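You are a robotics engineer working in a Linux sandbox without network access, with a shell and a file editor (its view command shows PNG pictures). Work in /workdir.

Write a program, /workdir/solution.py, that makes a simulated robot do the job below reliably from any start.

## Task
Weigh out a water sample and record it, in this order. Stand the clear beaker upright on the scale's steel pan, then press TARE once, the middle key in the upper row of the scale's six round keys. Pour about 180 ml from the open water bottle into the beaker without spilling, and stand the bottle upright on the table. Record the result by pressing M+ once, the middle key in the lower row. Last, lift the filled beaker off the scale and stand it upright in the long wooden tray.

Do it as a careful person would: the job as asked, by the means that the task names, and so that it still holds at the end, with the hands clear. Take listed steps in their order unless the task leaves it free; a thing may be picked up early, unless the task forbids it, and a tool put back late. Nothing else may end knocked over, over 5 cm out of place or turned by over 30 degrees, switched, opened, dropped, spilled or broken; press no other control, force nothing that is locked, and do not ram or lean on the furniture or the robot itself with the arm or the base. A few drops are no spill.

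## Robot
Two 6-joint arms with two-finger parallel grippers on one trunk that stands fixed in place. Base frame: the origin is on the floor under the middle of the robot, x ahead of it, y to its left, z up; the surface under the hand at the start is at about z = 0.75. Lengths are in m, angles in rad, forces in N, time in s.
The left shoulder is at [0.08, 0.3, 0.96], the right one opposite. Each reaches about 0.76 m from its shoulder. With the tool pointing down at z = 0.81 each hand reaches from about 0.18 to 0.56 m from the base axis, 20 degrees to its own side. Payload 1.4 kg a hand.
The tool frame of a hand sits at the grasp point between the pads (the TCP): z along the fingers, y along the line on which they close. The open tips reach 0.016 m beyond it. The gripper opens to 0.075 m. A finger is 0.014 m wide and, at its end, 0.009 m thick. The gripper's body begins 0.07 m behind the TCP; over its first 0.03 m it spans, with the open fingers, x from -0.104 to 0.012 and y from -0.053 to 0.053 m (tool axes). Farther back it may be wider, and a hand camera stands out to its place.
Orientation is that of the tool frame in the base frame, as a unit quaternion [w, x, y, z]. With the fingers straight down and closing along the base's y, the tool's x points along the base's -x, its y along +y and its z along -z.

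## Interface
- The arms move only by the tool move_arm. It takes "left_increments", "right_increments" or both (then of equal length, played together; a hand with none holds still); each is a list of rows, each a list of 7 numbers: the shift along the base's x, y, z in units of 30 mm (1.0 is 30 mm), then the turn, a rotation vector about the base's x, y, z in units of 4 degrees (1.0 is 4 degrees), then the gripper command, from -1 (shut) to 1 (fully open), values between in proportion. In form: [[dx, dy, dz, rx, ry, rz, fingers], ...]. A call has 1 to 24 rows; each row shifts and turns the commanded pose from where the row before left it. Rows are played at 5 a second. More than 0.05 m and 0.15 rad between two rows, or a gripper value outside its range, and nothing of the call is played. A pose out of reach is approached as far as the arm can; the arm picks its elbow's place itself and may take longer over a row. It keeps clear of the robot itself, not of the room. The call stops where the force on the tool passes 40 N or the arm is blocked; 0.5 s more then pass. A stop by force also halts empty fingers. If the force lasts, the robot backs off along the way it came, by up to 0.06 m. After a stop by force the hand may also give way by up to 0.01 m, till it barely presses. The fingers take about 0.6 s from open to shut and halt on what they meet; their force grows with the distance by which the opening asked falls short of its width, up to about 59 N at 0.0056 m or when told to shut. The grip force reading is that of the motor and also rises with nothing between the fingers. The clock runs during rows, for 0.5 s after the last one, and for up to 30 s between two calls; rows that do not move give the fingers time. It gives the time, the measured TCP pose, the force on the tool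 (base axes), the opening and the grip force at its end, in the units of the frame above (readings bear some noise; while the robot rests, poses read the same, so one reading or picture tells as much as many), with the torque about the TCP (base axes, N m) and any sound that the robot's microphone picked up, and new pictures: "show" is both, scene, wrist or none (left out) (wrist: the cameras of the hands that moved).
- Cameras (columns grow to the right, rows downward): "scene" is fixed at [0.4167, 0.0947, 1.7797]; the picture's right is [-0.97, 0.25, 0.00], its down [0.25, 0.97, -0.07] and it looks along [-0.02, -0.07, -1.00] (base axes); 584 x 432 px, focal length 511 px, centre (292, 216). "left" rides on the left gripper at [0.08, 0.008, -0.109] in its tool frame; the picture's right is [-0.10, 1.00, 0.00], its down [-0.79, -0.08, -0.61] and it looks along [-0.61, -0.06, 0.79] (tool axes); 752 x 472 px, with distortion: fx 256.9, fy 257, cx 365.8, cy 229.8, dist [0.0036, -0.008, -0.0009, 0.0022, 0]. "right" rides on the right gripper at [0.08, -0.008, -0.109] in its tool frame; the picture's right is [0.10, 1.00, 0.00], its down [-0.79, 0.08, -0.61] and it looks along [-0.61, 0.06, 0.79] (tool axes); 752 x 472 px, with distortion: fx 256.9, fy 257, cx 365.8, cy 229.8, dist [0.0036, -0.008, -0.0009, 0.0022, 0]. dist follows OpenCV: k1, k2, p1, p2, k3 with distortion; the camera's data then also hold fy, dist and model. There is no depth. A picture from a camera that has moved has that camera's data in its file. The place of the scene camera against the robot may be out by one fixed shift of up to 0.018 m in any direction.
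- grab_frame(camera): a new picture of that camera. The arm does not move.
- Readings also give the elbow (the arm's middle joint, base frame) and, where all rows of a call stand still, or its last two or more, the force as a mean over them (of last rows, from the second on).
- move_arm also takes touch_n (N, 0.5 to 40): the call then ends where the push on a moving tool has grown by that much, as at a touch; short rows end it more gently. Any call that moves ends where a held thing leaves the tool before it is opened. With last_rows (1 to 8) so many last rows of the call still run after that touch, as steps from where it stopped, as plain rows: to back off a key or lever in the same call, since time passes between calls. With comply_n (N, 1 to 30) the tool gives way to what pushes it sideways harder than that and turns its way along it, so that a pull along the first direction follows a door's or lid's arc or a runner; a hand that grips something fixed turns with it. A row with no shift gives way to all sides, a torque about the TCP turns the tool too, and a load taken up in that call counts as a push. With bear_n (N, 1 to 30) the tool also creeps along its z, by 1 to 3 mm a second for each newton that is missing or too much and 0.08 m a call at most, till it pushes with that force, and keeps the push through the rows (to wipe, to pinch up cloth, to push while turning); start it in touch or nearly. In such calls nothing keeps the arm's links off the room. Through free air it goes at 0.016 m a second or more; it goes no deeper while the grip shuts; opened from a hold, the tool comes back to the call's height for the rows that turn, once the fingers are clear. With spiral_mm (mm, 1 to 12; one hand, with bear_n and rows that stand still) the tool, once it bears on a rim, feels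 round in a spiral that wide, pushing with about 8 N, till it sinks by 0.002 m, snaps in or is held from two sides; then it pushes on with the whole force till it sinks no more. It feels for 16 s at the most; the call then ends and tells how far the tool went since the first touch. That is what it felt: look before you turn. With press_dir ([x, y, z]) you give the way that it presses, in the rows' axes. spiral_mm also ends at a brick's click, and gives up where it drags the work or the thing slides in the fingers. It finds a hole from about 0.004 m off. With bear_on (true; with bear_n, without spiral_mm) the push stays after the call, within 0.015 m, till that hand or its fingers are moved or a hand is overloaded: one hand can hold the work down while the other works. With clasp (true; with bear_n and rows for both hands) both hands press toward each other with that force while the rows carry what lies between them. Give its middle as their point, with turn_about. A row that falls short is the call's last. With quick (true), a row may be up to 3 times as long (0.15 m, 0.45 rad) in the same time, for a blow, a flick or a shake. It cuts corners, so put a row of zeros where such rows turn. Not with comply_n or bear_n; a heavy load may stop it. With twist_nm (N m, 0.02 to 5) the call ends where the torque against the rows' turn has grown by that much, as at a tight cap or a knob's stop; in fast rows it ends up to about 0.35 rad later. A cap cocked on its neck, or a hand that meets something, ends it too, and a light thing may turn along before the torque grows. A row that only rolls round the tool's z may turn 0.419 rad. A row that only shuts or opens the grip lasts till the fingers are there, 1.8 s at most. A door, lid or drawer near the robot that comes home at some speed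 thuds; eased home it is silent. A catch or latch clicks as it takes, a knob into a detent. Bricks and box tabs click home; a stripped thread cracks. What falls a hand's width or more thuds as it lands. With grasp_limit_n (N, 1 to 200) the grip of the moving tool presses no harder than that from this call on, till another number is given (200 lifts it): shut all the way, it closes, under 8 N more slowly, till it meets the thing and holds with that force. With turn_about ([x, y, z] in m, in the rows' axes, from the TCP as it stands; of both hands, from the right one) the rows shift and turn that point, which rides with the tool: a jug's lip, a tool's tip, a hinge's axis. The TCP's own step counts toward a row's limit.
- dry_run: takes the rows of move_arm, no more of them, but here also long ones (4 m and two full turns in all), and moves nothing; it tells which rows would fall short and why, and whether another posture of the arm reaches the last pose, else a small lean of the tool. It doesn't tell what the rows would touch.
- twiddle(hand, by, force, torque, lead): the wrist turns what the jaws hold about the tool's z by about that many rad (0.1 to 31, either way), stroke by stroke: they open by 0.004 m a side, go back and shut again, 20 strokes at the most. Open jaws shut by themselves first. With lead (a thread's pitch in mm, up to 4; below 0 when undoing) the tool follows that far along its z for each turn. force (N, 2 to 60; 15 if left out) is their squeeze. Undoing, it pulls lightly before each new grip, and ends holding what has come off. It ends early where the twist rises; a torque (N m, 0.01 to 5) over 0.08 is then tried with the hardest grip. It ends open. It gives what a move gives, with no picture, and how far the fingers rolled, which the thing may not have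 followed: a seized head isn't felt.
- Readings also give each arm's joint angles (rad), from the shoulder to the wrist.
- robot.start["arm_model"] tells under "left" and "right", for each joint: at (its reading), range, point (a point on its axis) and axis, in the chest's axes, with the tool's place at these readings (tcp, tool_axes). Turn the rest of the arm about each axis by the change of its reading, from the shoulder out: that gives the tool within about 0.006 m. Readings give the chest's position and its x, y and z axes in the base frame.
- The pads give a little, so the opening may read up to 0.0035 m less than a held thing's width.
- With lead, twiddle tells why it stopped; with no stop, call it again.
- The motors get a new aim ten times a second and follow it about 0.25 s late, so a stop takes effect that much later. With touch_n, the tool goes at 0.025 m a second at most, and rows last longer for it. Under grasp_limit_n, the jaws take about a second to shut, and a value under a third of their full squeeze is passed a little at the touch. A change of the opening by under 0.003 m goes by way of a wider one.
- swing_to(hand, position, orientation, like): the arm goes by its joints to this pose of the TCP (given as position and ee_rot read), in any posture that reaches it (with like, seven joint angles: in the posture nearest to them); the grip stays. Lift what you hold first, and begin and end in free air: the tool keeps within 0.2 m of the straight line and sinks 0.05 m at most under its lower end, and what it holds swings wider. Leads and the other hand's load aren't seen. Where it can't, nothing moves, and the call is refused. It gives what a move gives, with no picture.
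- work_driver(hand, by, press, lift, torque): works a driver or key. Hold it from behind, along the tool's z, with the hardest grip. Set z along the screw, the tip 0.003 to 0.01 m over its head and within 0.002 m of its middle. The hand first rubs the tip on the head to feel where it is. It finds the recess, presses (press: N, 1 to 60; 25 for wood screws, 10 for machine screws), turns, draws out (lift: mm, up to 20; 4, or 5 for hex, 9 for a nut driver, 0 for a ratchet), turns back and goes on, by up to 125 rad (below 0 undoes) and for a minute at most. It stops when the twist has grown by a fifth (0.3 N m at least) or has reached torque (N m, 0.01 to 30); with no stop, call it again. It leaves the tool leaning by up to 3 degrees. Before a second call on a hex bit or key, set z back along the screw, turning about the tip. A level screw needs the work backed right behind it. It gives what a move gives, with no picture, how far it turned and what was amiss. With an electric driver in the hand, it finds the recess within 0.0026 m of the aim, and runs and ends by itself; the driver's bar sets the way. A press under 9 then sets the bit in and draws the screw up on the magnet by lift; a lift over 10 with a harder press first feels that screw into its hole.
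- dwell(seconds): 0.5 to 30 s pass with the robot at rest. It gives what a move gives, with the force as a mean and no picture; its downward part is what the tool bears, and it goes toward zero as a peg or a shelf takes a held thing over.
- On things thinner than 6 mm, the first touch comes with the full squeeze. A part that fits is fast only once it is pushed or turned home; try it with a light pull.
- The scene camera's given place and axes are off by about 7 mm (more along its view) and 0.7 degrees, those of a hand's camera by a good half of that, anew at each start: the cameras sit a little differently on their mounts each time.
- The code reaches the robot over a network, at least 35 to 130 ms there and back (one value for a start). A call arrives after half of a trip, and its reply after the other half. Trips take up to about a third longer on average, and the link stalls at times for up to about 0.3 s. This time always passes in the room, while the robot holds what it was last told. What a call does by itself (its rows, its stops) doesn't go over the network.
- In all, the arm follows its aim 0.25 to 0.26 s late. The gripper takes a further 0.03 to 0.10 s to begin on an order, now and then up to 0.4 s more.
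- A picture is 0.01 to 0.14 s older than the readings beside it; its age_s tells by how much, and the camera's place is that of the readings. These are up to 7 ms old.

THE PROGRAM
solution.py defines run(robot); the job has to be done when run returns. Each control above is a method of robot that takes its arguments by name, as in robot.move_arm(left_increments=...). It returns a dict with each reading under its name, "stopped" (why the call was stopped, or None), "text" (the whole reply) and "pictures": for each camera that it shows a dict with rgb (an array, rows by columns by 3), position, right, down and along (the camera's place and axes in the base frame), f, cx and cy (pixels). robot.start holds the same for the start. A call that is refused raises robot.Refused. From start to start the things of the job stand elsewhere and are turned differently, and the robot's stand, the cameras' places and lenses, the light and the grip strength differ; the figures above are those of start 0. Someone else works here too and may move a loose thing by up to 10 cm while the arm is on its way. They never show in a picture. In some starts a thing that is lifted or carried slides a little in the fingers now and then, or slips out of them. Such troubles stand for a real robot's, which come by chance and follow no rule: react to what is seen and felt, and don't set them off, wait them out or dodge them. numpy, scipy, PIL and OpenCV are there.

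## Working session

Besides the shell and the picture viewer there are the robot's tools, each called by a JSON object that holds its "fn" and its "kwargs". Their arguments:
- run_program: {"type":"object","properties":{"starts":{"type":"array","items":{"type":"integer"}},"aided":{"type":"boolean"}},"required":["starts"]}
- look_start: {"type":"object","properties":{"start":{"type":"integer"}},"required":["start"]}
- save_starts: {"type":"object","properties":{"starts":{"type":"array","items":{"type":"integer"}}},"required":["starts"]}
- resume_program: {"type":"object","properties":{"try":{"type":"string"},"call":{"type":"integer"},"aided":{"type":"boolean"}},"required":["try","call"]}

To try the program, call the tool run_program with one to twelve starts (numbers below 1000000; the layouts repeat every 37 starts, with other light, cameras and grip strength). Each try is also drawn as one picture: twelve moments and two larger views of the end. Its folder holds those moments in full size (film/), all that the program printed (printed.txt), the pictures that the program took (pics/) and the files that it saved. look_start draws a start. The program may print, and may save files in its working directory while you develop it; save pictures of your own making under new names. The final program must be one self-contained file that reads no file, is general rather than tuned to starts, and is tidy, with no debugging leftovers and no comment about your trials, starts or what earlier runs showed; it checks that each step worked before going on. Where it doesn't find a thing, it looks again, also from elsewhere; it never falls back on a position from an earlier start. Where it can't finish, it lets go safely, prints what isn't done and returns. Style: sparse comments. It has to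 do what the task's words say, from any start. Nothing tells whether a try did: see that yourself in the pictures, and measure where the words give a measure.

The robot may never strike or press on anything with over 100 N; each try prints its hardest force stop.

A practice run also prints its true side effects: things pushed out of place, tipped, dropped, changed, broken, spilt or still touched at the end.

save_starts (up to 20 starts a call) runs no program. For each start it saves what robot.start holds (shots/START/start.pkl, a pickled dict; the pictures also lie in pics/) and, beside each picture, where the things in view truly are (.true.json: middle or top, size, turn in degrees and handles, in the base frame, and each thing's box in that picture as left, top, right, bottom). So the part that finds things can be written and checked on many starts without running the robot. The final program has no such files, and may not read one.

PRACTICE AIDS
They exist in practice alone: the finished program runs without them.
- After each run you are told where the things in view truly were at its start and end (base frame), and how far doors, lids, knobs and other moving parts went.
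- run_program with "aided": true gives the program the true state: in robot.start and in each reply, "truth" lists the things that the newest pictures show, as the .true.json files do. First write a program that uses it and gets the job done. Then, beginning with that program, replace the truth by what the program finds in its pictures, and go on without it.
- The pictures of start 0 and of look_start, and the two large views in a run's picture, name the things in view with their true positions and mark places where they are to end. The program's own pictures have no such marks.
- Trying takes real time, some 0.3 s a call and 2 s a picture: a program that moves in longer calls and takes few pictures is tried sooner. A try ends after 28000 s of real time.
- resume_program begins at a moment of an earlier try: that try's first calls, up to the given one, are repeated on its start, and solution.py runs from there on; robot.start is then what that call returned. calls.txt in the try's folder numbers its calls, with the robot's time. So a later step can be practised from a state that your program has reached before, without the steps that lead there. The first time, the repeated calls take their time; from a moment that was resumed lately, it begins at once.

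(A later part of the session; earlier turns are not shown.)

{"fn": "run_program", "kwargs": {"starts": [125,126,127,128,129,130,131,132,133,134,135,136]}}

```text
start 125: the program ran to its end; ended at 367 s after 243 calls; force stops 0; side effects: none; picture: runs/034_start125/film.png
truly, at the start (base frame, m): lab beaker middle [0.525, -0.008, 0.797], turned -46.0 degrees; weighing surface top [0.588, 0.227, 0.857], turned 0.0 degrees; tare key middle [0.65, 0.097, 0.821], slid to -0.0 (shut 0.0, open 0.001); water bottle middle [0.407, 0.104, 0.856], turned -58.0 degrees; work table top [0.807, -0.15, 0.75], turned 0.0 degrees; memory plus key middle [0.645, 0.082, 0.809], slid to -0.0 (shut 0.0, open 0.001); steel weighing bowl middle [0.45, -0.3, 0.774], turned 0.0 degrees; scale power switch middle [0.47, 0.191, 0.805], turned to 12.0 degrees (shut -12.0, open 12.0); steel scale pan middle [0.588, 0.227, 0.851], turned 0.0 degrees; bench scale middle [0.588, 0.201, 0.802], turned 0.0 degrees; ballast tub middle [0.528, -0.462, 0.793], turned 28.0 degrees; wooden weight tray middle [0.603, -0.146, 0.758], turned -179.0 degrees; soup spoon middle [0.625, -0.5, 0.759], turned 79.0 degrees; zero key middle [0.632, 0.097, 0.821], slid to -0.0 (shut 0.0, open 0.001); pieces key middle [0.627, 0.082, 0.809], slid to -0.0 (shut 0.0, open 0.001); nut middle [0.703, -0.287, 0.758], turned 13.0 degrees
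truly, at the end (base frame, m): lab beaker middle [0.599, -0.139, 0.803], turned -72.0 degrees; weighing surface top [0.588, 0.227, 0.857], turned 0.0 degrees; tare key middle [0.65, 0.097, 0.821], slid to -0.0 (shut 0.0, open 0.001); water bottle middle [0.617, 0.429, 0.856], turned 11.0 degrees; work table top [0.807, -0.15, 0.75], turned 0.0 degrees; memory plus key middle [0.645, 0.082, 0.809], slid to -0.0 (shut 0.0, open 0.001); weight tray top [0.603, -0.146, 0.756], turned -179.0 degrees; steel weighing bowl middle [0.45, -0.3, 0.774], turned 0.0 degrees; scale power switch middle [0.47, 0.191, 0.805], turned to 12.0 degrees (shut -12.0, open 12.0); wooden weight tray middle [0.603, -0.146, 0.758], turned -179.0 degrees; steel scale pan middle [0.588, 0.227, 0.851], turned 0.0 degrees; bench scale middle [0.588, 0.201, 0.802], turned 0.0 degrees; nut middle [0.703, -0.287, 0.758], turned 13.0 degrees; ballast tub middle [0.528, -0.462, 0.793], turned 28.0 degrees; nut middle [0.722, -0.296, 0.766], turned 17.0 degrees; nut middle [0.713, -0.301, 0.758], turned 31.0 degrees
truly, parts that move: tare key slides from 0 (shut) to 1 (open) mm: -0 at the start, -0 to 1.2 on the way, -0 at the end; memory plus key slides from 0 (shut) to 1 (open) mm: -0 at the start, -0 to 1.2 on the way, -0 at the end; scale power switch turns from -12 (shut) to 12 (open) degrees: 12 at the start, 12 to 12 on the way, 12 at the end; zero key slides from 0 (shut) to 1 (open) mm: -0 at the start, -0 to -0 on the way, -0 at the end; pieces key slides from 0 (shut) to 1 (open) mm: -0 at the start, -0 to -0 on the way, -0 at the end; unit key slides from 0 (shut) to 1 (open) mm: -0 at the start, -0 to -0 on the way, -0 at the end; cal key slides from 0 (shut) to 1 (open) mm: -0 at the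 start, -0 to -0 on the way, -0 at the end; weight case lid turns from 0 (shut) to 105 (open) degrees: -0 at the start, -0 to -0 on the way, -0 at the end
Done: 178 g of water weighed out and recorded.

start 126: the program ran to its end; ended at 363 s after 239 calls; force stops 0; side effects: none; picture: runs/034_start126/film.png
truly, at the start (base frame, m): lab beaker middle [0.706, -0.011, 0.797], turned 32.0 degrees; weighing surface top [0.638, 0.227, 0.857], turned 0.0 degrees; tare key middle [0.7, 0.097, 0.821], slid to -0.0 (shut 0.0, open 0.001); water bottle middle [0.435, 0.111, 0.856], turned 76.0 degrees; memory plus key middle [0.695, 0.082, 0.809], slid to -0.0 (shut 0.0, open 0.001); weight tray top [0.59, -0.16, 0.756], turned 0.0 degrees; steel weighing bowl middle [0.5, -0.3, 0.774], turned 0.0 degrees; scale power switch middle [0.52, 0.191, 0.805], turned to 12.0 degrees (shut -12.0, open 12.0); steel scale pan middle [0.638, 0.227, 0.851], turned 0.0 degrees; ballast tub middle [0.578, -0.462, 0.793], turned 28.0 degrees; wooden weight tray middle [0.59, -0.16, 0.758], turned 0.0 degrees; bench scale middle [0.638, 0.201, 0.802], turned 0.0 degrees; soup spoon middle [0.675, -0.5, 0.759], turned 79.0 degrees; zero key middle [0.682, 0.097, 0.821], slid to -0.0 (shut 0.0, open 0.001); pieces key middle [0.677, 0.082, 0.809], slid to -0.0 (shut 0.0, open 0.001); nut middle [0.753, -0.287, 0.758], turned 13.0 degrees
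truly, at the end (base frame, m): lab beaker middle [0.582, -0.153, 0.803], turned 25.0 degrees; weighing surface top [0.638, 0.227, 0.857], turned 0.0 degrees; water bottle middle [0.665, 0.431, 0.856], turned 136.0 degrees; work table top [0.857, -0.15, 0.75], turned 0.0 degrees; weight tray top [0.59, -0.16, 0.756], turned 0.0 degrees; steel weighing bowl middle [0.5, -0.3, 0.774], turned 0.0 degrees; wooden weight tray middle [0.59, -0.16, 0.758], turned 0.0 degrees; scale power switch middle [0.52, 0.191, 0.805], turned to 12.0 degrees (shut -12.0, open 12.0); steel scale pan middle [0.638, 0.227, 0.851], turned 0.0 degrees; bench scale middle [0.638, 0.201, 0.802], turned 0.0 degrees; ballast tub middle [0.578, -0.462, 0.793], turned 28.0 degrees; nut middle [0.753, -0.287, 0.758], turned 13.0 degrees; nut middle [0.763, -0.301, 0.758], turned 31.0 degrees; nut middle [0.772, -0.296, 0.766], turned 17.0 degrees; yellow sample dish middle [0.77, -0.29, 0.763], turned 0.0 degrees; nut middle [0.772, -0.286, 0.758], turned 51.0 degrees
truly, parts that move: tare key slides from 0 (shut) to 1 (open) mm: -0 at the start, -0 to 1.2 on the way, -0 at the end; memory plus key slides from 0 (shut) to 1 (open) mm: -0 at the start, -0 to 1.2 on the way, -0 at the end; scale power switch turns from -12 (shut) to 12 (open) degrees: 12 at the start, 12 to 12 on the way, 12 at the end; zero key slides from 0 (shut) to 1 (open) mm: -0 at the start, -0 to -0 on the way, -0 at the end; pieces key slides from 0 (shut) to 1 (open) mm: -0 at the start, -0 to -0 on the way, -0 at the end; unit key slides from 0 (shut) to 1 (open) mm: -0 at the start, -0 to -0 on the way, -0 at the end; cal key slides from 0 (shut) to 1 (open) mm: -0 at the start, -0 to -0 on the way, -0 at the end; weight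 case lid turns from 0 (shut) to 105 (open) degrees: -0 at the start, -0 to -0 on the way, -0 at the end
Done: 178 g of water weighed out and recorded.

start 127: the program ran to its end; ended at 389 s after 239 calls; force stops 0; side effects: none; picture: runs/034_start127/film.png
truly, at the start (base frame, m): lab beaker middle [0.516, -0.069, 0.797], turned -59.0 degrees; weighing surface top [0.588, 0.177, 0.857], turned 0.0 degrees; tare key middle [0.65, 0.047, 0.821], slid to -0.0 (shut 0.0, open 0.001); water bottle middle [0.404, 0.001, 0.856], turned 19.0 degrees; work table top [0.807, -0.2, 0.75], turned 0.0 degrees; memory plus key middle [0.645, 0.032, 0.809], slid to -0.0 (shut 0.0, open 0.001); weight tray top [0.54, -0.21, 0.756], turned 0.0 degrees; steel weighing bowl middle [0.45, -0.35, 0.774], turned 0.0 degrees; scale power switch middle [0.47, 0.141, 0.805], turned to 12.0 degrees (shut -12.0, open 12.0); wooden weight tray middle [0.54, -0.21, 0.758], turned 0.0 degrees; steel scale pan middle [0.588, 0.177, 0.851], turned 0.0 degrees; bench scale middle [0.588, 0.151, 0.802], turned 0.0 degrees; ballast tub middle [0.528, -0.512, 0.793], turned 28.0 degrees; nut middle [0.703, -0.337, 0.758], turned 13.0 degrees; soup spoon middle [0.625, -0.55, 0.759], turned 79.0 degrees; nut middle [0.713, -0.351, 0.758], turned 31.0 degrees
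truly, at the end (base frame, m): lab beaker middle [0.533, -0.205, 0.803], turned -83.0 degrees; weighing surface top [0.588, 0.177, 0.857], turned 0.0 degrees; water bottle middle [0.62, 0.375, 0.856], turned 80.0 degrees; work table top [0.807, -0.2, 0.75], turned 0.0 degrees; weight tray top [0.54, -0.21, 0.756], turned 0.0 degrees; steel weighing bowl middle [0.45, -0.35, 0.774], turned 0.0 degrees; wooden weight tray middle [0.54, -0.21, 0.758], turned 0.0 degrees; scale power switch middle [0.47, 0.141, 0.805], turned to 12.0 degrees (shut -12.0, open 12.0); steel scale pan middle [0.588, 0.177, 0.851], turned 0.0 degrees; bench scale middle [0.588, 0.151, 0.802], turned 0.0 degrees; ballast tub middle [0.528, -0.512, 0.793], turned 28.0 degrees; nut middle [0.703, -0.337, 0.758], turned 13.0 degrees; pieces key middle [0.627, 0.032, 0.809], slid to -0.0 (shut 0.0, open 0.001); zero key middle [0.632, 0.047, 0.821], slid to -0.0 (shut 0.0, open 0.001); nut middle [0.713, -0.351, 0.758], turned 31.0 degrees; nut middle [0.722, -0.346, 0.766], turned 17.0 degrees
truly, parts that move: tare key slides from 0 (shut) to 1 (open) mm: -0 at the start, -0 to 1.2 on the way, -0 at the end; memory plus key slides from 0 (shut) to 1 (open) mm: -0 at the start, -0 to 1.2 on the way, -0 at the end; scale power switch turns from -12 (shut) to 12 (open) degrees: 12 at the start, 12 to 12 on the way, 12 at the end; zero key slides from 0 (shut) to 1 (open) mm: -0 at the start, -0 to -0 on the way, -0 at the end; pieces key slides from 0 (shut) to 1 (open) mm: -0 at the start, -0 to -0 on the way, -0 at the end; cal key slides from 0 (shut) to 1 (open) mm: -0 at the start, -0 to -0 on the way, -0 at the end; unit key slides from 0 (shut) to 1 (open) mm: -0 at the start, -0 to -0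 on the way, -0 at the end; weight case lid turns from 0 (shut) to 105 (open) degrees: -0 at the start, -0 to -0 on the way, -0 at the end
Done: 180 g of water weighed out and recorded.

start 128: the program ran to its end; ended at 362 s after 238 calls; force stops 0; side effects: none; picture: runs/034_start128/film.png
truly, at the start (base frame, m): lab beaker middle [0.594, -0.087, 0.797], turned 8.0 degrees; weighing surface top [0.538, 0.177, 0.857], turned 0.0 degrees; tare key middle [0.6, 0.047, 0.821], slid to -0.0 (shut 0.0, open 0.001); water bottle middle [0.36, -0.069, 0.856], turned -164.0 degrees; work table top [0.757, -0.2, 0.75], turned 0.0 degrees; memory plus key middle [0.595, 0.032, 0.809], slid to -0.0 (shut 0.0, open 0.001); weight tray top [0.49, -0.21, 0.756], turned 0.0 degrees; steel weighing bowl middle [0.4, -0.35, 0.774], turned 0.0 degrees; scale power switch middle [0.42, 0.141, 0.805], turned to 12.0 degrees (shut -12.0, open 12.0); wooden weight tray middle [0.49, -0.21, 0.758], turned 0.0 degrees; steel scale pan middle [0.538, 0.177, 0.851], turned 0.0 degrees; bench scale middle [0.538, 0.151, 0.802], turned 0.0 degrees; ballast tub middle [0.478, -0.512, 0.793], turned 28.0 degrees; nut middle [0.653, -0.337, 0.758], turned 13.0 degrees; nut middle [0.663, -0.351, 0.758], turned 31.0 degrees; nut middle [0.672, -0.346, 0.766], turned 17.0 degrees
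truly, at the end (base frame, m): lab beaker middle [0.483, -0.202, 0.803], turned -2.0 degrees; weighing surface top [0.538, 0.177, 0.857], turned 0.0 degrees; water bottle middle [0.566, 0.379, 0.856], turned -103.0 degrees; work table top [0.757, -0.2, 0.75], turned 0.0 degrees; weight tray top [0.49, -0.21, 0.756], turned 0.0 degrees; steel weighing bowl middle [0.4, -0.35, 0.774], turned 0.0 degrees; steel scale pan middle [0.538, 0.177, 0.851], turned 0.0 degrees; wooden weight tray middle [0.49, -0.21, 0.758], turned 0.0 degrees; scale power switch middle [0.42, 0.141, 0.805], turned to 12.0 degrees (shut -12.0, open 12.0); bench scale middle [0.538, 0.151, 0.802], turned 0.0 degrees; ballast tub middle [0.478, -0.512, 0.793], turned 28.0 degrees; nut middle [0.653, -0.337, 0.758], turned 13.0 degrees; nut middle [0.663, -0.351, 0.758], turned 31.0 degrees; nut middle [0.672, -0.346, 0.766], turned 17.0 degrees; yellow sample dish middle [0.67, -0.34, 0.763], turned 0.0 degrees; nut middle [0.672, -0.336, 0.758], turned 51.0 degrees
truly, parts that move: tare key slides from 0 (shut) to 1 (open) mm: -0 at the start, -0 to 1.2 on the way, -0 at the end; memory plus key slides from 0 (shut) to 1 (open) mm: -0 at the start, -0 to 1.2 on the way, -0 at the end; scale power switch turns from -12 (shut) to 12 (open) degrees: 12 at the start, 12 to 12 on the way, 12 at the end; zero key slides from 0 (shut) to 1 (open) mm: -0 at the start, -0 to -0 on the way, -0 at the end; pieces key slides from 0 (shut) to 1 (open) mm: -0 at the start, -0 to -0 on the way, -0 at the end; cal key slides from 0 (shut) to 1 (open) mm: -0 at the start, -0 to -0 on the way, -0 at the end; unit key slides from 0 (shut) to 1 (open) mm: -0 at the start, -0 to -0 on the way, -0 at the end;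 weight case lid turns from 0 (shut) to 105 (open) degrees: -0 at the start, -0 to -0 on the way, -0 at the end
Done: 178 g of water weighed out and recorded.

start 129: the program ran to its end; ended at 380 s after 240 calls; force stops 0; side effects: none; picture: runs/034_start129/film.png
truly, at the start (base frame, m): lab beaker middle [0.624, -0.09, 0.797], turned -86.0 degrees; weighing surface top [0.588, 0.177, 0.857], turned 0.0 degrees; tare key middle [0.65, 0.047, 0.821], slid to -0.0 (shut 0.0, open 0.001); water bottle middle [0.495, -0.092, 0.856], turned -150.0 degrees; work table top [0.807, -0.2, 0.75], turned 0.0 degrees; weight tray top [0.54, -0.21, 0.756], turned 0.0 degrees; steel weighing bowl middle [0.45, -0.35, 0.774], turned 0.0 degrees; scale power switch middle [0.47, 0.141, 0.805], turned to 12.0 degrees (shut -12.0, open 12.0); wooden weight tray middle [0.54, -0.21, 0.758], turned 0.0 degrees; steel scale pan middle [0.588, 0.177, 0.851], turned 0.0 degrees; bench scale middle [0.588, 0.151, 0.802], turned 0.0 degrees; ballast tub middle [0.528, -0.512, 0.793], turned 28.0 degrees; nut middle [0.713, -0.351, 0.758], turned 31.0 degrees; yellow sample dish middle [0.72, -0.34, 0.763], turned 0.0 degrees; nut middle [0.722, -0.346, 0.766], turned 17.0 degrees; unit key middle [0.668, 0.047, 0.821], slid to -0.0 (shut 0.0, open 0.001)
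truly, at the end (base frame, m): lab beaker middle [0.548, -0.2, 0.803], turned -110.0 degrees; weighing surface top [0.588, 0.177, 0.857], turned 0.0 degrees; water bottle middle [0.63, 0.375, 0.856], turned -149.0 degrees; work table top [0.807, -0.2, 0.75], turned 0.0 degrees; weight tray top [0.54, -0.21, 0.756], turned 0.0 degrees; steel weighing bowl middle [0.45, -0.35, 0.774], turned 0.0 degrees; wooden weight tray middle [0.54, -0.21, 0.758], turned 0.0 degrees; scale power switch middle [0.47, 0.141, 0.805], turned to 12.0 degrees (shut -12.0, open 12.0); steel scale pan middle [0.588, 0.177, 0.851], turned 0.0 degrees; bench scale middle [0.588, 0.151, 0.802], turned 0.0 degrees; ballast tub middle [0.528, -0.512, 0.793], turned 28.0 degrees; pieces key middle [0.627, 0.032, 0.809], slid to -0.0 (shut 0.0, open 0.001); nut middle [0.703, -0.337, 0.758], turned 13.0 degrees; zero key middle [0.632, 0.047, 0.821], slid to -0.0 (shut 0.0, open 0.001); nut middle [0.713, -0.351, 0.758], turned 31.0 degrees; nut middle [0.722, -0.346, 0.766], turned 17.0 degrees
truly, parts that move: tare key slides from 0 (shut) to 1 (open) mm: -0 at the start, -0 to 1.1 on the way, -0 at the end; scale power switch turns from -12 (shut) to 12 (open) degrees: 12 at the start, 12 to 12 on the way, 12 at the end; unit key slides from 0 (shut) to 1 (open) mm: -0 at the start, -0 to -0 on the way, -0 at the end; cal key slides from 0 (shut) to 1 (open) mm: -0 at the start, -0 to -0 on the way, -0 at the end; memory plus key slides from 0 (shut) to 1 (open) mm: -0 at the start, -0 to 1.2 on the way, -0 at the end; pieces key slides from 0 (shut) to 1 (open) mm: -0 at the start, -0 to -0 on the way, -0 at the end; zero key slides from 0 (shut) to 1 (open) mm: -0 at the start, -0 to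 -0 on the way, -0 at the end; weight case lid turns from 0 (shut) to 105 (open) degrees: -0 at the start, -0 to -0 on the way, -0 at the end
Done: 178 g of water weighed out and recorded.

start 130: the program ran to its end; ended at 372 s after 236 calls; force stops 0; side effects: none; picture: runs/034_start130/film.png
truly, at the start (base frame, m): lab beaker middle [0.673, -0.065, 0.797], turned -165.0 degrees; weighing surface top [0.638, 0.177, 0.857], turned 0.0 degrees; tare key middle [0.7, 0.047, 0.821], slid to -0.0 (shut 0.0, open 0.001); water bottle middle [0.456, -0.024, 0.856], turned -16.0 degrees; memory plus key middle [0.695, 0.032, 0.809], slid to -0.0 (shut 0.0, open 0.001); weight tray top [0.59, -0.21, 0.756], turned 0.0 degrees; steel weighing bowl middle [0.5, -0.35, 0.774], turned 0.0 degrees; scale power switch middle [0.52, 0.141, 0.805], turned to 12.0 degrees (shut -12.0, open 12.0); wooden weight tray middle [0.59, -0.21, 0.758], turned 0.0 degrees; steel scale pan middle [0.638, 0.177, 0.851], turned 0.0 degrees; bench scale middle [0.638, 0.151, 0.802], turned 0.0 degrees; ballast tub middle [0.578, -0.512, 0.793], turned 28.0 degrees; soup spoon middle [0.675, -0.55, 0.759], turned 79.0 degrees; nut middle [0.753, -0.337, 0.758], turned 13.0 degrees; zero key middle [0.682, 0.047, 0.821], slid to -0.0 (shut 0.0, open 0.001); nut middle [0.763, -0.351, 0.758], turned 31.0 degrees
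truly, at the end (base frame, m): lab beaker middle [0.582, -0.203, 0.803], turned -178.0 degrees; weighing surface top [0.638, 0.177, 0.857], turned 0.0 degrees; water bottle middle [0.674, 0.381, 0.856], turned -15.0 degrees; work table top [0.857, -0.2, 0.75], turned 0.0 degrees; weight tray top [0.59, -0.21, 0.756], turned 0.0 degrees; steel weighing bowl middle [0.5, -0.35, 0.774], turned 0.0 degrees; wooden weight tray middle [0.59, -0.21, 0.758], turned 0.0 degrees; scale power switch middle [0.52, 0.141, 0.805], turned to 12.0 degrees (shut -12.0, open 12.0); steel scale pan middle [0.638, 0.177, 0.851], turned 0.0 degrees; bench scale middle [0.638, 0.151, 0.802], turned 0.0 degrees; ballast tub middle [0.578, -0.512, 0.793], turned 28.0 degrees; nut middle [0.753, -0.337, 0.758], turned 13.0 degrees; nut middle [0.763, -0.351, 0.758], turned 31.0 degrees; nut middle [0.772, -0.346, 0.766], turned 17.0 degrees; yellow sample dish middle [0.77, -0.34, 0.763], turned 0.0 degrees; nut middle [0.772, -0.336, 0.758], turned 51.0 degrees
truly, parts that move: tare key slides from 0 (shut) to 1 (open) mm: -0 at the start, -0 to 1.2 on the way, -0 at the end; memory plus key slides from 0 (shut) to 1 (open) mm: -0 at the start, -0 to 1.2 on the way, -0 at the end; scale power switch turns from -12 (shut) to 12 (open) degrees: 12 at the start, 12 to 12 on the way, 12 at the end; zero key slides from 0 (shut) to 1 (open) mm: -0 at the start, -0 to -0 on the way, -0 at the end; pieces key slides from 0 (shut) to 1 (open) mm: -0 at the start, -0 to -0 on the way, -0 at the end; cal key slides from 0 (shut) to 1 (open) mm: -0 at the start, -0 to -0 on the way, -0 at the end; unit key slides from 0 (shut) to 1 (open) mm: -0 at the start, -0 to -0 on the way, -0 at the end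; weight case lid turns from 0 (shut) to 105 (open) degrees: -0 at the start, -0 to -0 on the way, -0 at the end
Done: 179 g of water weighed out and recorded.

start 131: the program ran to its end; ended at 376 s after 249 calls; force stops 0; side effects: none; picture: runs/034_start131/film.png
truly, at the start (base frame, m): lab beaker middle [0.612, -0.065, 0.797], turned 81.0 degrees; weighing surface top [0.588, 0.177, 0.857], turned 0.0 degrees; tare key middle [0.65, 0.047, 0.821], slid to -0.0 (shut 0.0, open 0.001); water bottle middle [0.415, -0.007, 0.856], turned -21.0 degrees; work table top [0.807, -0.2, 0.75], turned 0.0 degrees; memory plus key middle [0.645, 0.032, 0.809], slid to -0.0 (shut 0.0, open 0.001); weight tray top [0.54, -0.21, 0.756], turned 0.0 degrees; steel weighing bowl middle [0.45, -0.35, 0.774], turned 0.0 degrees; scale power switch middle [0.47, 0.141, 0.805], turned to 12.0 degrees (shut -12.0, open 12.0); wooden weight tray middle [0.54, -0.21, 0.758], turned 0.0 degrees; steel scale pan middle [0.588, 0.177, 0.851], turned 0.0 degrees; bench scale middle [0.588, 0.151, 0.802], turned 0.0 degrees; ballast tub middle [0.528, -0.512, 0.793], turned 28.0 degrees; nut middle [0.703, -0.337, 0.758], turned 13.0 degrees; nut middle [0.713, -0.351, 0.758], turned 31.0 degrees; soup spoon middle [0.625, -0.55, 0.759], turned 79.0 degrees
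truly, at the end (base frame, m): lab beaker middle [0.534, -0.205, 0.803], turned 68.0 degrees; weighing surface top [0.588, 0.177, 0.857], turned 0.0 degrees; water bottle middle [0.633, 0.375, 0.856], turned 44.0 degrees; work table top [0.807, -0.2, 0.75], turned 0.0 degrees; weight tray top [0.54, -0.21, 0.756], turned 0.0 degrees; steel weighing bowl middle [0.45, -0.35, 0.774], turned 0.0 degrees; wooden weight tray middle [0.54, -0.21, 0.758], turned 0.0 degrees; scale power switch middle [0.47, 0.141, 0.805], turned to 12.0 degrees (shut -12.0, open 12.0); steel scale pan middle [0.588, 0.177, 0.851], turned 0.0 degrees; bench scale middle [0.588, 0.151, 0.802], turned 0.0 degrees; ballast tub middle [0.528, -0.512, 0.793], turned 28.0 degrees; pieces key middle [0.627, 0.032, 0.809], slid to -0.0 (shut 0.0, open 0.001); nut middle [0.703, -0.337, 0.758], turned 13.0 degrees; zero key middle [0.632, 0.047, 0.821], slid to -0.0 (shut 0.0, open 0.001); nut middle [0.713, -0.351, 0.758], turned 31.0 degrees; nut middle [0.722, -0.346, 0.766], turned 17.0 degrees
truly, parts that move: tare key slides from 0 (shut) to 1 (open) mm: -0 at the start, -0 to 1.2 on the way, -0 at the end; memory plus key slides from 0 (shut) to 1 (open) mm: -0 at the start, -0 to 0.4 on the way, -0 at the end; scale power switch turns from -12 (shut) to 12 (open) degrees: 12 at the start, 12 to 12 on the way, 12 at the end; zero key slides from 0 (shut) to 1 (open) mm: -0 at the start, -0 to -0 on the way, -0 at the end; pieces key slides from 0 (shut) to 1 (open) mm: -0 at the start, -0 to -0 on the way, -0 at the end; unit key slides from 0 (shut) to 1 (open) mm: -0 at the start, -0 to -0 on the way, -0 at the end; cal key slides from 0 (shut) to 1 (open) mm: -0 at the start, -0 to -0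 on the way, -0 at the end; weight case lid turns from 0 (shut) to 105 (open) degrees: -0 at the start, -0 to -0 on the way, -0 at the end
Done: 178 g of water weighed out and recorded.

start 132: the program ran to its end; ended at 367 s after 242 calls; force stops 0; side effects: none; picture: runs/034_start132/film.png
truly, at the start (base frame, m): lab beaker middle [0.692, -0.072, 0.797], turned 160.0 degrees; weighing surface top [0.588, 0.177, 0.857], turned 0.0 degrees; tare key middle [0.65, 0.047, 0.821], slid to -0.0 (shut 0.0, open 0.001); water bottle middle [0.419, -0.063, 0.856], turned -74.0 degrees; work table top [0.807, -0.2, 0.75], turned 0.0 degrees; memory plus key middle [0.645, 0.032, 0.809], slid to -0.0 (shut 0.0, open 0.001); weight tray top [0.54, -0.21, 0.756], turned 0.0 degrees; steel weighing bowl middle [0.45, -0.35, 0.774], turned 0.0 degrees; scale power switch middle [0.47, 0.141, 0.805], turned to 12.0 degrees (shut -12.0, open 12.0); wooden weight tray middle [0.54, -0.21, 0.758], turned 0.0 degrees; steel scale pan middle [0.588, 0.177, 0.851], turned 0.0 degrees; bench scale middle [0.588, 0.151, 0.802], turned 0.0 degrees; ballast tub middle [0.528, -0.512, 0.793], turned 28.0 degrees; soup spoon middle [0.625, -0.55, 0.759], turned 79.0 degrees; yellow sample dish middle [0.72, -0.34, 0.763], turned 0.0 degrees; nut middle [0.722, -0.346, 0.766], turned 17.0 degrees
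truly, at the end (base frame, m): lab beaker middle [0.536, -0.205, 0.803], turned 151.0 degrees; weighing surface top [0.588, 0.177, 0.857], turned 0.0 degrees; water bottle middle [0.617, 0.378, 0.856], turned -42.0 degrees; work table top [0.807, -0.2, 0.75], turned 0.0 degrees; memory plus key middle [0.645, 0.032, 0.809], slid to -0.0 (shut 0.0, open 0.001); weight tray top [0.54, -0.21, 0.756], turned 0.0 degrees; steel weighing bowl middle [0.45, -0.35, 0.774], turned 0.0 degrees; wooden weight tray middle [0.54, -0.21, 0.758], turned 0.0 degrees; scale power switch middle [0.47, 0.141, 0.805], turned to 12.0 degrees (shut -12.0, open 12.0); steel scale pan middle [0.588, 0.177, 0.851], turned 0.0 degrees; bench scale middle [0.588, 0.151, 0.802], turned 0.0 degrees; ballast tub middle [0.528, -0.512, 0.793], turned 28.0 degrees; nut middle [0.703, -0.337, 0.758], turned 13.0 degrees; pieces key middle [0.627, 0.032, 0.809], slid to -0.0 (shut 0.0, open 0.001); zero key middle [0.632, 0.047, 0.821], slid to -0.0 (shut 0.0, open 0.001); nut middle [0.713, -0.351, 0.758], turned 31.0 degrees
truly, parts that move: tare key slides from 0 (shut) to 1 (open) mm: -0 at the start, -0 to 1 on the way, -0 at the end; memory plus key slides from 0 (shut) to 1 (open) mm: -0 at the start, -0 to 1.2 on the way, -0 at the end; scale power switch turns from -12 (shut) to 12 (open) degrees: 12 at the start, 12 to 12 on the way, 12 at the end; zero key slides from 0 (shut) to 1 (open) mm: -0 at the start, -0 to -0 on the way, -0 at the end; pieces key slides from 0 (shut) to 1 (open) mm: -0 at the start, -0 to -0 on the way, -0 at the end; cal key slides from 0 (shut) to 1 (open) mm: -0 at the start, -0 to -0 on the way, -0 at the end; unit key slides from 0 (shut) to 1 (open) mm: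 -0 at the start, -0 to -0 on the way, -0 at the end; weight case lid turns from 0 (shut) to 105 (open) degrees: -0 at the start, -0 to -0 on the way, -0 at the end
Done: 179 g of water weighed out and recorded.

start 133: the program ran to its end; ended at 372 s after 243 calls; force stops 0; side effects: none; picture: runs/034_start133/film.png
truly, at the start (base frame, m): lab beaker middle [0.68, -0.012, 0.797], turned 90.0 degrees; weighing surface top [0.588, 0.227, 0.857], turned 0.0 degrees; tare key middle [0.65, 0.097, 0.821], slid to -0.0 (shut 0.0, open 0.001); water bottle middle [0.446, -0.01, 0.856], turned -107.0 degrees; memory plus key middle [0.645, 0.082, 0.809], slid to -0.0 (shut 0.0, open 0.001); weight tray top [0.54, -0.16, 0.756], turned 0.0 degrees; steel weighing bowl middle [0.45, -0.3, 0.774], turned 0.0 degrees; scale power switch middle [0.47, 0.191, 0.805], turned to 12.0 degrees (shut -12.0, open 12.0); steel scale pan middle [0.588, 0.227, 0.851], turned 0.0 degrees; bench scale middle [0.588, 0.201, 0.802], turned 0.0 degrees; ballast tub middle [0.528, -0.462, 0.793], turned 28.0 degrees; wooden weight tray middle [0.54, -0.16, 0.758], turned 0.0 degrees; zero key middle [0.632, 0.097, 0.821], slid to -0.0 (shut 0.0, open 0.001); pieces key middle [0.627, 0.082, 0.809], slid to -0.0 (shut 0.0, open 0.001); nut middle [0.722, -0.296, 0.766], turned 17.0 degrees; unit key middle [0.668, 0.097, 0.821], slid to -0.0 (shut 0.0, open 0.001)
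truly, at the end (base frame, m): lab beaker middle [0.532, -0.157, 0.803], turned 81.0 degrees; weighing surface top [0.588, 0.227, 0.857], turned 0.0 degrees; water bottle middle [0.618, 0.429, 0.856], turned -108.0 degrees; work table top [0.807, -0.15, 0.75], turned 0.0 degrees; weight tray top [0.54, -0.16, 0.756], turned 0.0 degrees; steel weighing bowl middle [0.45, -0.3, 0.774], turned 0.0 degrees; scale power switch middle [0.47, 0.191, 0.805], turned to 12.0 degrees (shut -12.0, open 12.0); wooden weight tray middle [0.54, -0.16, 0.758], turned 0.0 degrees; steel scale pan middle [0.588, 0.227, 0.851], turned 0.0 degrees; bench scale middle [0.588, 0.201, 0.802], turned 0.0 degrees; ballast tub middle [0.528, -0.462, 0.793], turned 28.0 degrees; nut middle [0.703, -0.287, 0.758], turned 13.0 degrees; zero key middle [0.632, 0.097, 0.821], slid to -0.0 (shut 0.0, open 0.001); nut middle [0.713, -0.301, 0.758], turned 31.0 degrees; nut middle [0.722, -0.296, 0.766], turned 17.0 degrees; yellow sample dish middle [0.72, -0.29, 0.763], turned 0.0 degrees
truly, parts that move: tare key slides from 0 (shut) to 1 (open) mm: -0 at the start, -0 to 1.2 on the way, -0 at the end; memory plus key slides from 0 (shut) to 1 (open) mm: -0 at the start, -0 to 1.2 on the way, -0 at the end; scale power switch turns from -12 (shut) to 12 (open) degrees: 12 at the start, 12 to 12 on the way, 12 at the end; zero key slides from 0 (shut) to 1 (open) mm: -0 at the start, -0 to -0 on the way, -0 at the end; pieces key slides from 0 (shut) to 1 (open) mm: -0 at the start, -0 to -0 on the way, -0 at the end; unit key slides from 0 (shut) to 1 (open) mm: -0 at the start, -0 to -0 on the way, -0 at the end; cal key slides from 0 (shut) to 1 (open) mm: -0 at the start, -0 to -0 on the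 way, -0 at the end; weight case lid turns from 0 (shut) to 105 (open) degrees: -0 at the start, -0 to -0 on the way, -0 at the end
Done: 177 g of water weighed out and recorded.

start 134: the program ran to its end; ended at 381 s after 242 calls; force stops 0; side effects: none; picture: runs/034_start134/film.png
truly, at the start (base frame, m): lab beaker middle [0.726, -0.073, 0.797], turned -84.0 degrees; weighing surface top [0.638, 0.177, 0.857], turned 0.0 degrees; tare key middle [0.7, 0.047, 0.821], slid to -0.0 (shut 0.0, open 0.001); water bottle middle [0.476, -0.081, 0.856], turned -20.0 degrees; memory plus key middle [0.695, 0.032, 0.809], slid to -0.0 (shut 0.0, open 0.001); weight tray top [0.59, -0.21, 0.756], turned 0.0 degrees; steel weighing bowl middle [0.5, -0.35, 0.774], turned 0.0 degrees; scale power switch middle [0.52, 0.141, 0.805], turned to 12.0 degrees (shut -12.0, open 12.0); wooden weight tray middle [0.59, -0.21, 0.758], turned 0.0 degrees; steel scale pan middle [0.638, 0.177, 0.851], turned 0.0 degrees; bench scale middle [0.638, 0.151, 0.802], turned 0.0 degrees; ballast tub middle [0.578, -0.512, 0.793], turned 28.0 degrees; zero key middle [0.682, 0.047, 0.821], slid to -0.0 (shut 0.0, open 0.001); pieces key middle [0.677, 0.032, 0.809], slid to -0.0 (shut 0.0, open 0.001); yellow sample dish middle [0.77, -0.34, 0.763], turned 0.0 degrees; nut middle [0.772, -0.346, 0.766], turned 17.0 degrees
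truly, at the end (base frame, m): lab beaker middle [0.589, -0.203, 0.803], turned -96.0 degrees; weighing surface top [0.638, 0.177, 0.857], turned 0.0 degrees; tare key middle [0.7, 0.047, 0.821], slid to -0.0 (shut 0.0, open 0.001); water bottle middle [0.669, 0.38, 0.856], turned -19.0 degrees; work table top [0.857, -0.2, 0.75], turned 0.0 degrees; weight tray top [0.59, -0.21, 0.756], turned 0.0 degrees; steel weighing bowl middle [0.5, -0.35, 0.774], turned 0.0 degrees; wooden weight tray middle [0.59, -0.21, 0.758], turned 0.0 degrees; scale power switch middle [0.52, 0.141, 0.805], turned to 12.0 degrees (shut -12.0, open 12.0); steel scale pan middle [0.638, 0.177, 0.851], turned 0.0 degrees; bench scale middle [0.638, 0.151, 0.802], turned 0.0 degrees; ballast tub middle [0.578, -0.512, 0.793], turned 28.0 degrees; nut middle [0.753, -0.337, 0.758], turned 13.0 degrees; pieces key middle [0.677, 0.032, 0.809], slid to -0.0 (shut 0.0, open 0.001); zero key middle [0.682, 0.047, 0.821], slid to -0.0 (shut 0.0, open 0.001); nut middle [0.763, -0.351, 0.758], turned 31.0 degrees
truly, parts that move: tare key slides from 0 (shut) to 1 (open) mm: -0 at the start, -0 to 1.2 on the way, -0 at the end; memory plus key slides from 0 (shut) to 1 (open) mm: -0 at the start, -0 to 1.1 on the way, -0 at the end; scale power switch turns from -12 (shut) to 12 (open) degrees: 12 at the start, 12 to 12 on the way, 12 at the end; zero key slides from 0 (shut) to 1 (open) mm: -0 at the start, -0 to -0 on the way, -0 at the end; pieces key slides from 0 (shut) to 1 (open) mm: -0 at the start, -0 to -0 on the way, -0 at the end; cal key slides from 0 (shut) to 1 (open) mm: -0 at the start, -0 to -0 on the way, -0 at the end; unit key slides from 0 (shut) to 1 (open) mm: -0 at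 the start, -0 to -0 on the way, -0 at the end; weight case lid turns from 0 (shut) to 105 (open) degrees: -0 at the start, -0 to -0 on the way, -0 at the end
Done: 178 g of water weighed out and recorded.

start 135: the program ran to its end; ended at 363 s after 241 calls; force stops 0; side effects: none; picture: runs/034_start135/film.png
truly, at the start (base frame, m): lab beaker middle [0.53, -0.06, 0.797], turned 103.0 degrees; weighing surface top [0.538, 0.177, 0.857], turned 0.0 degrees; tare key middle [0.6, 0.047, 0.821], slid to -0.0 (shut 0.0, open 0.001); water bottle middle [0.376, 0.009, 0.856], turned 1.0 degrees; work table top [0.757, -0.2, 0.75], turned 0.0 degrees; weight tray top [0.49, -0.21, 0.756], turned 0.0 degrees; steel weighing bowl middle [0.4, -0.35, 0.774], turned 0.0 degrees; scale power switch middle [0.42, 0.141, 0.805], turned to 12.0 degrees (shut -12.0, open 12.0); wooden weight tray middle [0.49, -0.21, 0.758], turned 0.0 degrees; steel scale pan middle [0.538, 0.177, 0.851], turned 0.0 degrees; bench scale middle [0.538, 0.151, 0.802], turned 0.0 degrees; ballast tub middle [0.478, -0.512, 0.793], turned 28.0 degrees; nut middle [0.653, -0.337, 0.758], turned 13.0 degrees; nut middle [0.663, -0.351, 0.758], turned 31.0 degrees; nut middle [0.672, -0.346, 0.766], turned 17.0 degrees; yellow sample dish middle [0.67, -0.34, 0.763], turned 0.0 degrees
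truly, at the end (base frame, m): lab beaker middle [0.492, -0.202, 0.803], turned 92.0 degrees; weighing surface top [0.538, 0.177, 0.857], turned 0.0 degrees; water bottle middle [0.565, 0.378, 0.856], turned 62.0 degrees; work table top [0.757, -0.2, 0.75], turned 0.0 degrees; weight tray top [0.49, -0.21, 0.756], turned 0.0 degrees; steel weighing bowl middle [0.4, -0.35, 0.774], turned 0.0 degrees; steel scale pan middle [0.538, 0.177, 0.851], turned 0.0 degrees; wooden weight tray middle [0.49, -0.21, 0.758], turned 0.0 degrees; scale power switch middle [0.42, 0.141, 0.805], turned to 12.0 degrees (shut -12.0, open 12.0); bench scale middle [0.538, 0.151, 0.802], turned 0.0 degrees; ballast tub middle [0.478, -0.512, 0.793], turned 28.0 degrees; zero key middle [0.582, 0.047, 0.821], slid to -0.0 (shut 0.0, open 0.001); pieces key middle [0.577, 0.032, 0.809], slid to -0.0 (shut 0.0, open 0.001); nut middle [0.653, -0.337, 0.758], turned 13.0 degrees; nut middle [0.663, -0.351, 0.758], turned 31.0 degrees; nut middle [0.672, -0.346, 0.766], turned 17.0 degrees
truly, parts that move: tare key slides from 0 (shut) to 1 (open) mm: -0 at the start, -0 to 1.2 on the way, -0 at the end; scale power switch turns from -12 (shut) to 12 (open) degrees: 12 at the start, 12 to 12 on the way, 12 at the end; zero key slides from 0 (shut) to 1 (open) mm: -0 at the start, -0 to -0 on the way, -0 at the end; cal key slides from 0 (shut) to 1 (open) mm: -0 at the start, -0 to -0 on the way, -0 at the end; unit key slides from 0 (shut) to 1 (open) mm: -0 at the start, -0 to -0 on the way, -0 at the end; memory plus key slides from 0 (shut) to 1 (open) mm: -0 at the start, -0 to 1.1 on the way, -0 at the end; pieces key slides from 0 (shut) to 1 (open) mm: -0 at the start, -0 to -0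 on the way, -0 at the end; weight case lid turns from 0 (shut) to 105 (open) degrees: -0 at the start, -0 to -0 on the way, -0 at the end
Done: 180 g of water weighed out and recorded.

start 136: the program ran to its end; ended at 376 s after 243 calls; force stops 0; side effects: none; picture: runs/034_start136/film.png
truly, at the start (base frame, m): lab beaker middle [0.607, -0.052, 0.797], turned 11.0 degrees; weighing surface top [0.538, 0.177, 0.857], turned 0.0 degrees; tare key middle [0.6, 0.047, 0.821], slid to -0.0 (shut 0.0, open 0.001); water bottle middle [0.368, 0.057, 0.856], turned -5.0 degrees; work table top [0.757, -0.2, 0.75], turned 0.0 degrees; memory plus key middle [0.595, 0.032, 0.809], slid to -0.0 (shut 0.0, open 0.001); weight tray top [0.466, -0.197, 0.756], turned 1.0 degrees; steel weighing bowl middle [0.4, -0.35, 0.774], turned 0.0 degrees; wooden weight tray middle [0.466, -0.197, 0.758], turned 1.0 degrees; scale power switch middle [0.42, 0.141, 0.805], turned to 12.0 degrees (shut -12.0, open 12.0); steel scale pan middle [0.538, 0.177, 0.851], turned 0.0 degrees; bench scale middle [0.538, 0.151, 0.802], turned 0.0 degrees; ballast tub middle [0.478, -0.512, 0.793], turned 28.0 degrees; nut middle [0.653, -0.337, 0.758], turned 13.0 degrees; nut middle [0.663, -0.351, 0.758], turned 31.0 degrees; nut middle [0.672, -0.346, 0.766], turned 17.0 degrees
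truly, at the end (base frame, m): lab beaker middle [0.464, -0.189, 0.803], turned 4.0 degrees; weighing surface top [0.538, 0.177, 0.857], turned 0.0 degrees; tare key middle [0.6, 0.047, 0.821], slid to -0.0 (shut 0.0, open 0.001); water bottle middle [0.565, 0.377, 0.856], turned 51.0 degrees; work table top [0.757, -0.2, 0.75], turned 0.0 degrees; memory plus key middle [0.595, 0.032, 0.809], slid to -0.0 (shut 0.0, open 0.001); weight tray top [0.466, -0.197, 0.756], turned 1.0 degrees; steel weighing bowl middle [0.4, -0.35, 0.774], turned 0.0 degrees; wooden weight tray middle [0.466, -0.197, 0.758], turned 1.0 degrees; steel scale pan middle [0.538, 0.177, 0.851], turned 0.0 degrees; scale power switch middle [0.42, 0.141, 0.805], turned to 12.0 degrees (shut -12.0, open 12.0); bench scale middle [0.538, 0.151, 0.802], turned 0.0 degrees; ballast tub middle [0.478, -0.512, 0.793], turned 28.0 degrees; pieces key middle [0.577, 0.032, 0.809], slid to -0.0 (shut 0.0, open 0.001); zero key middle [0.582, 0.047, 0.821], slid to -0.0 (shut 0.0, open 0.001); nut middle [0.653, -0.337, 0.758], turned 13.0 degrees
truly, parts that move: tare key slides from 0 (shut) to 1 (open) mm: -0 at the start, -0 to 1.2 on the way, -0 at the end; memory plus key slides from 0 (shut) to 1 (open) mm: -0 at the start, -0 to 1.2 on the way, -0 at the end; scale power switch turns from -12 (shut) to 12 (open) degrees: 12 at the start, 12 to 12 on the way, 12 at the end; zero key slides from 0 (shut) to 1 (open) mm: -0 at the start, -0 to -0 on the way, -0 at the end; pieces key slides from 0 (shut) to 1 (open) mm: -0 at the start, -0 to -0 on the way, -0 at the end; cal key slides from 0 (shut) to 1 (open) mm: -0 at the start, -0 to -0 on the way, -0 at the end; unit key slides from 0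 (shut) to 1 (open) mm: -0 at the start, -0 to -0 on the way, -0 at the end; weight case lid turns from 0 (shut) to 105 (open) degrees: -0 at the start, -0 to -0 on the way, -0 at the end
Done: 180 g of water weighed out and recorded.
```

```bash
cd /workdir; sed -n 186,216p runs/034_start131/calls.txt | tr '\n' ';'; echo; ls runs/034_start131/pics | grep png | tail -32 | tr '\n' ' '
```

```text
186 267.0 s grab_frame;187 267.6 s grab_frame;188 269.1 s grab_frame;189 270.3 s dwell;190 270.3 s grab_frame;191 272.5 s move_arm;192 274.3 s move_arm;193 274.3 s grab_frame;194 276.8 s move_arm;195 276.8 s grab_frame;196 279.4 s move_arm;197 279.5 s grab_frame;198 282.5 s move_arm;199 283.9 s move_arm;200 285.6 s move_arm;201 290.5 s move_arm;202 290.5 s grab_frame;203 292.9 s move_arm;204 293.0 s grab_frame;205 298.8 s move_arm;206 298.9 s grab_frame;207 303.4 s move_arm;208 306.8 s move_arm;209 306.8 s grab_frame;210 309.8 s move_arm;211 309.9 s grab_frame;212 313.2 s move_arm;213 313.2 s grab_frame;214 315.1 s move_arm;215 315.2 s grab_frame;216 317.1 s move_arm;
180_right.png 182_right.png 185_right.png 187_right.png 189_right.png 191_right.png 193_right.png 195_right.png 197_right.png 201_left.png 211_left.png 213_right.png 214_right.png 215_right.png 217_right.png 220_right.png 223_right.png 225_right.png 230_right.png 233_right.png 235_left.png 238_right.png 241_right.png 243_right.png 245_right.png 255_left.png 258_left.png 261_left.png 264_left.png 268_left.png 271_left.png 281_right.png 
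```

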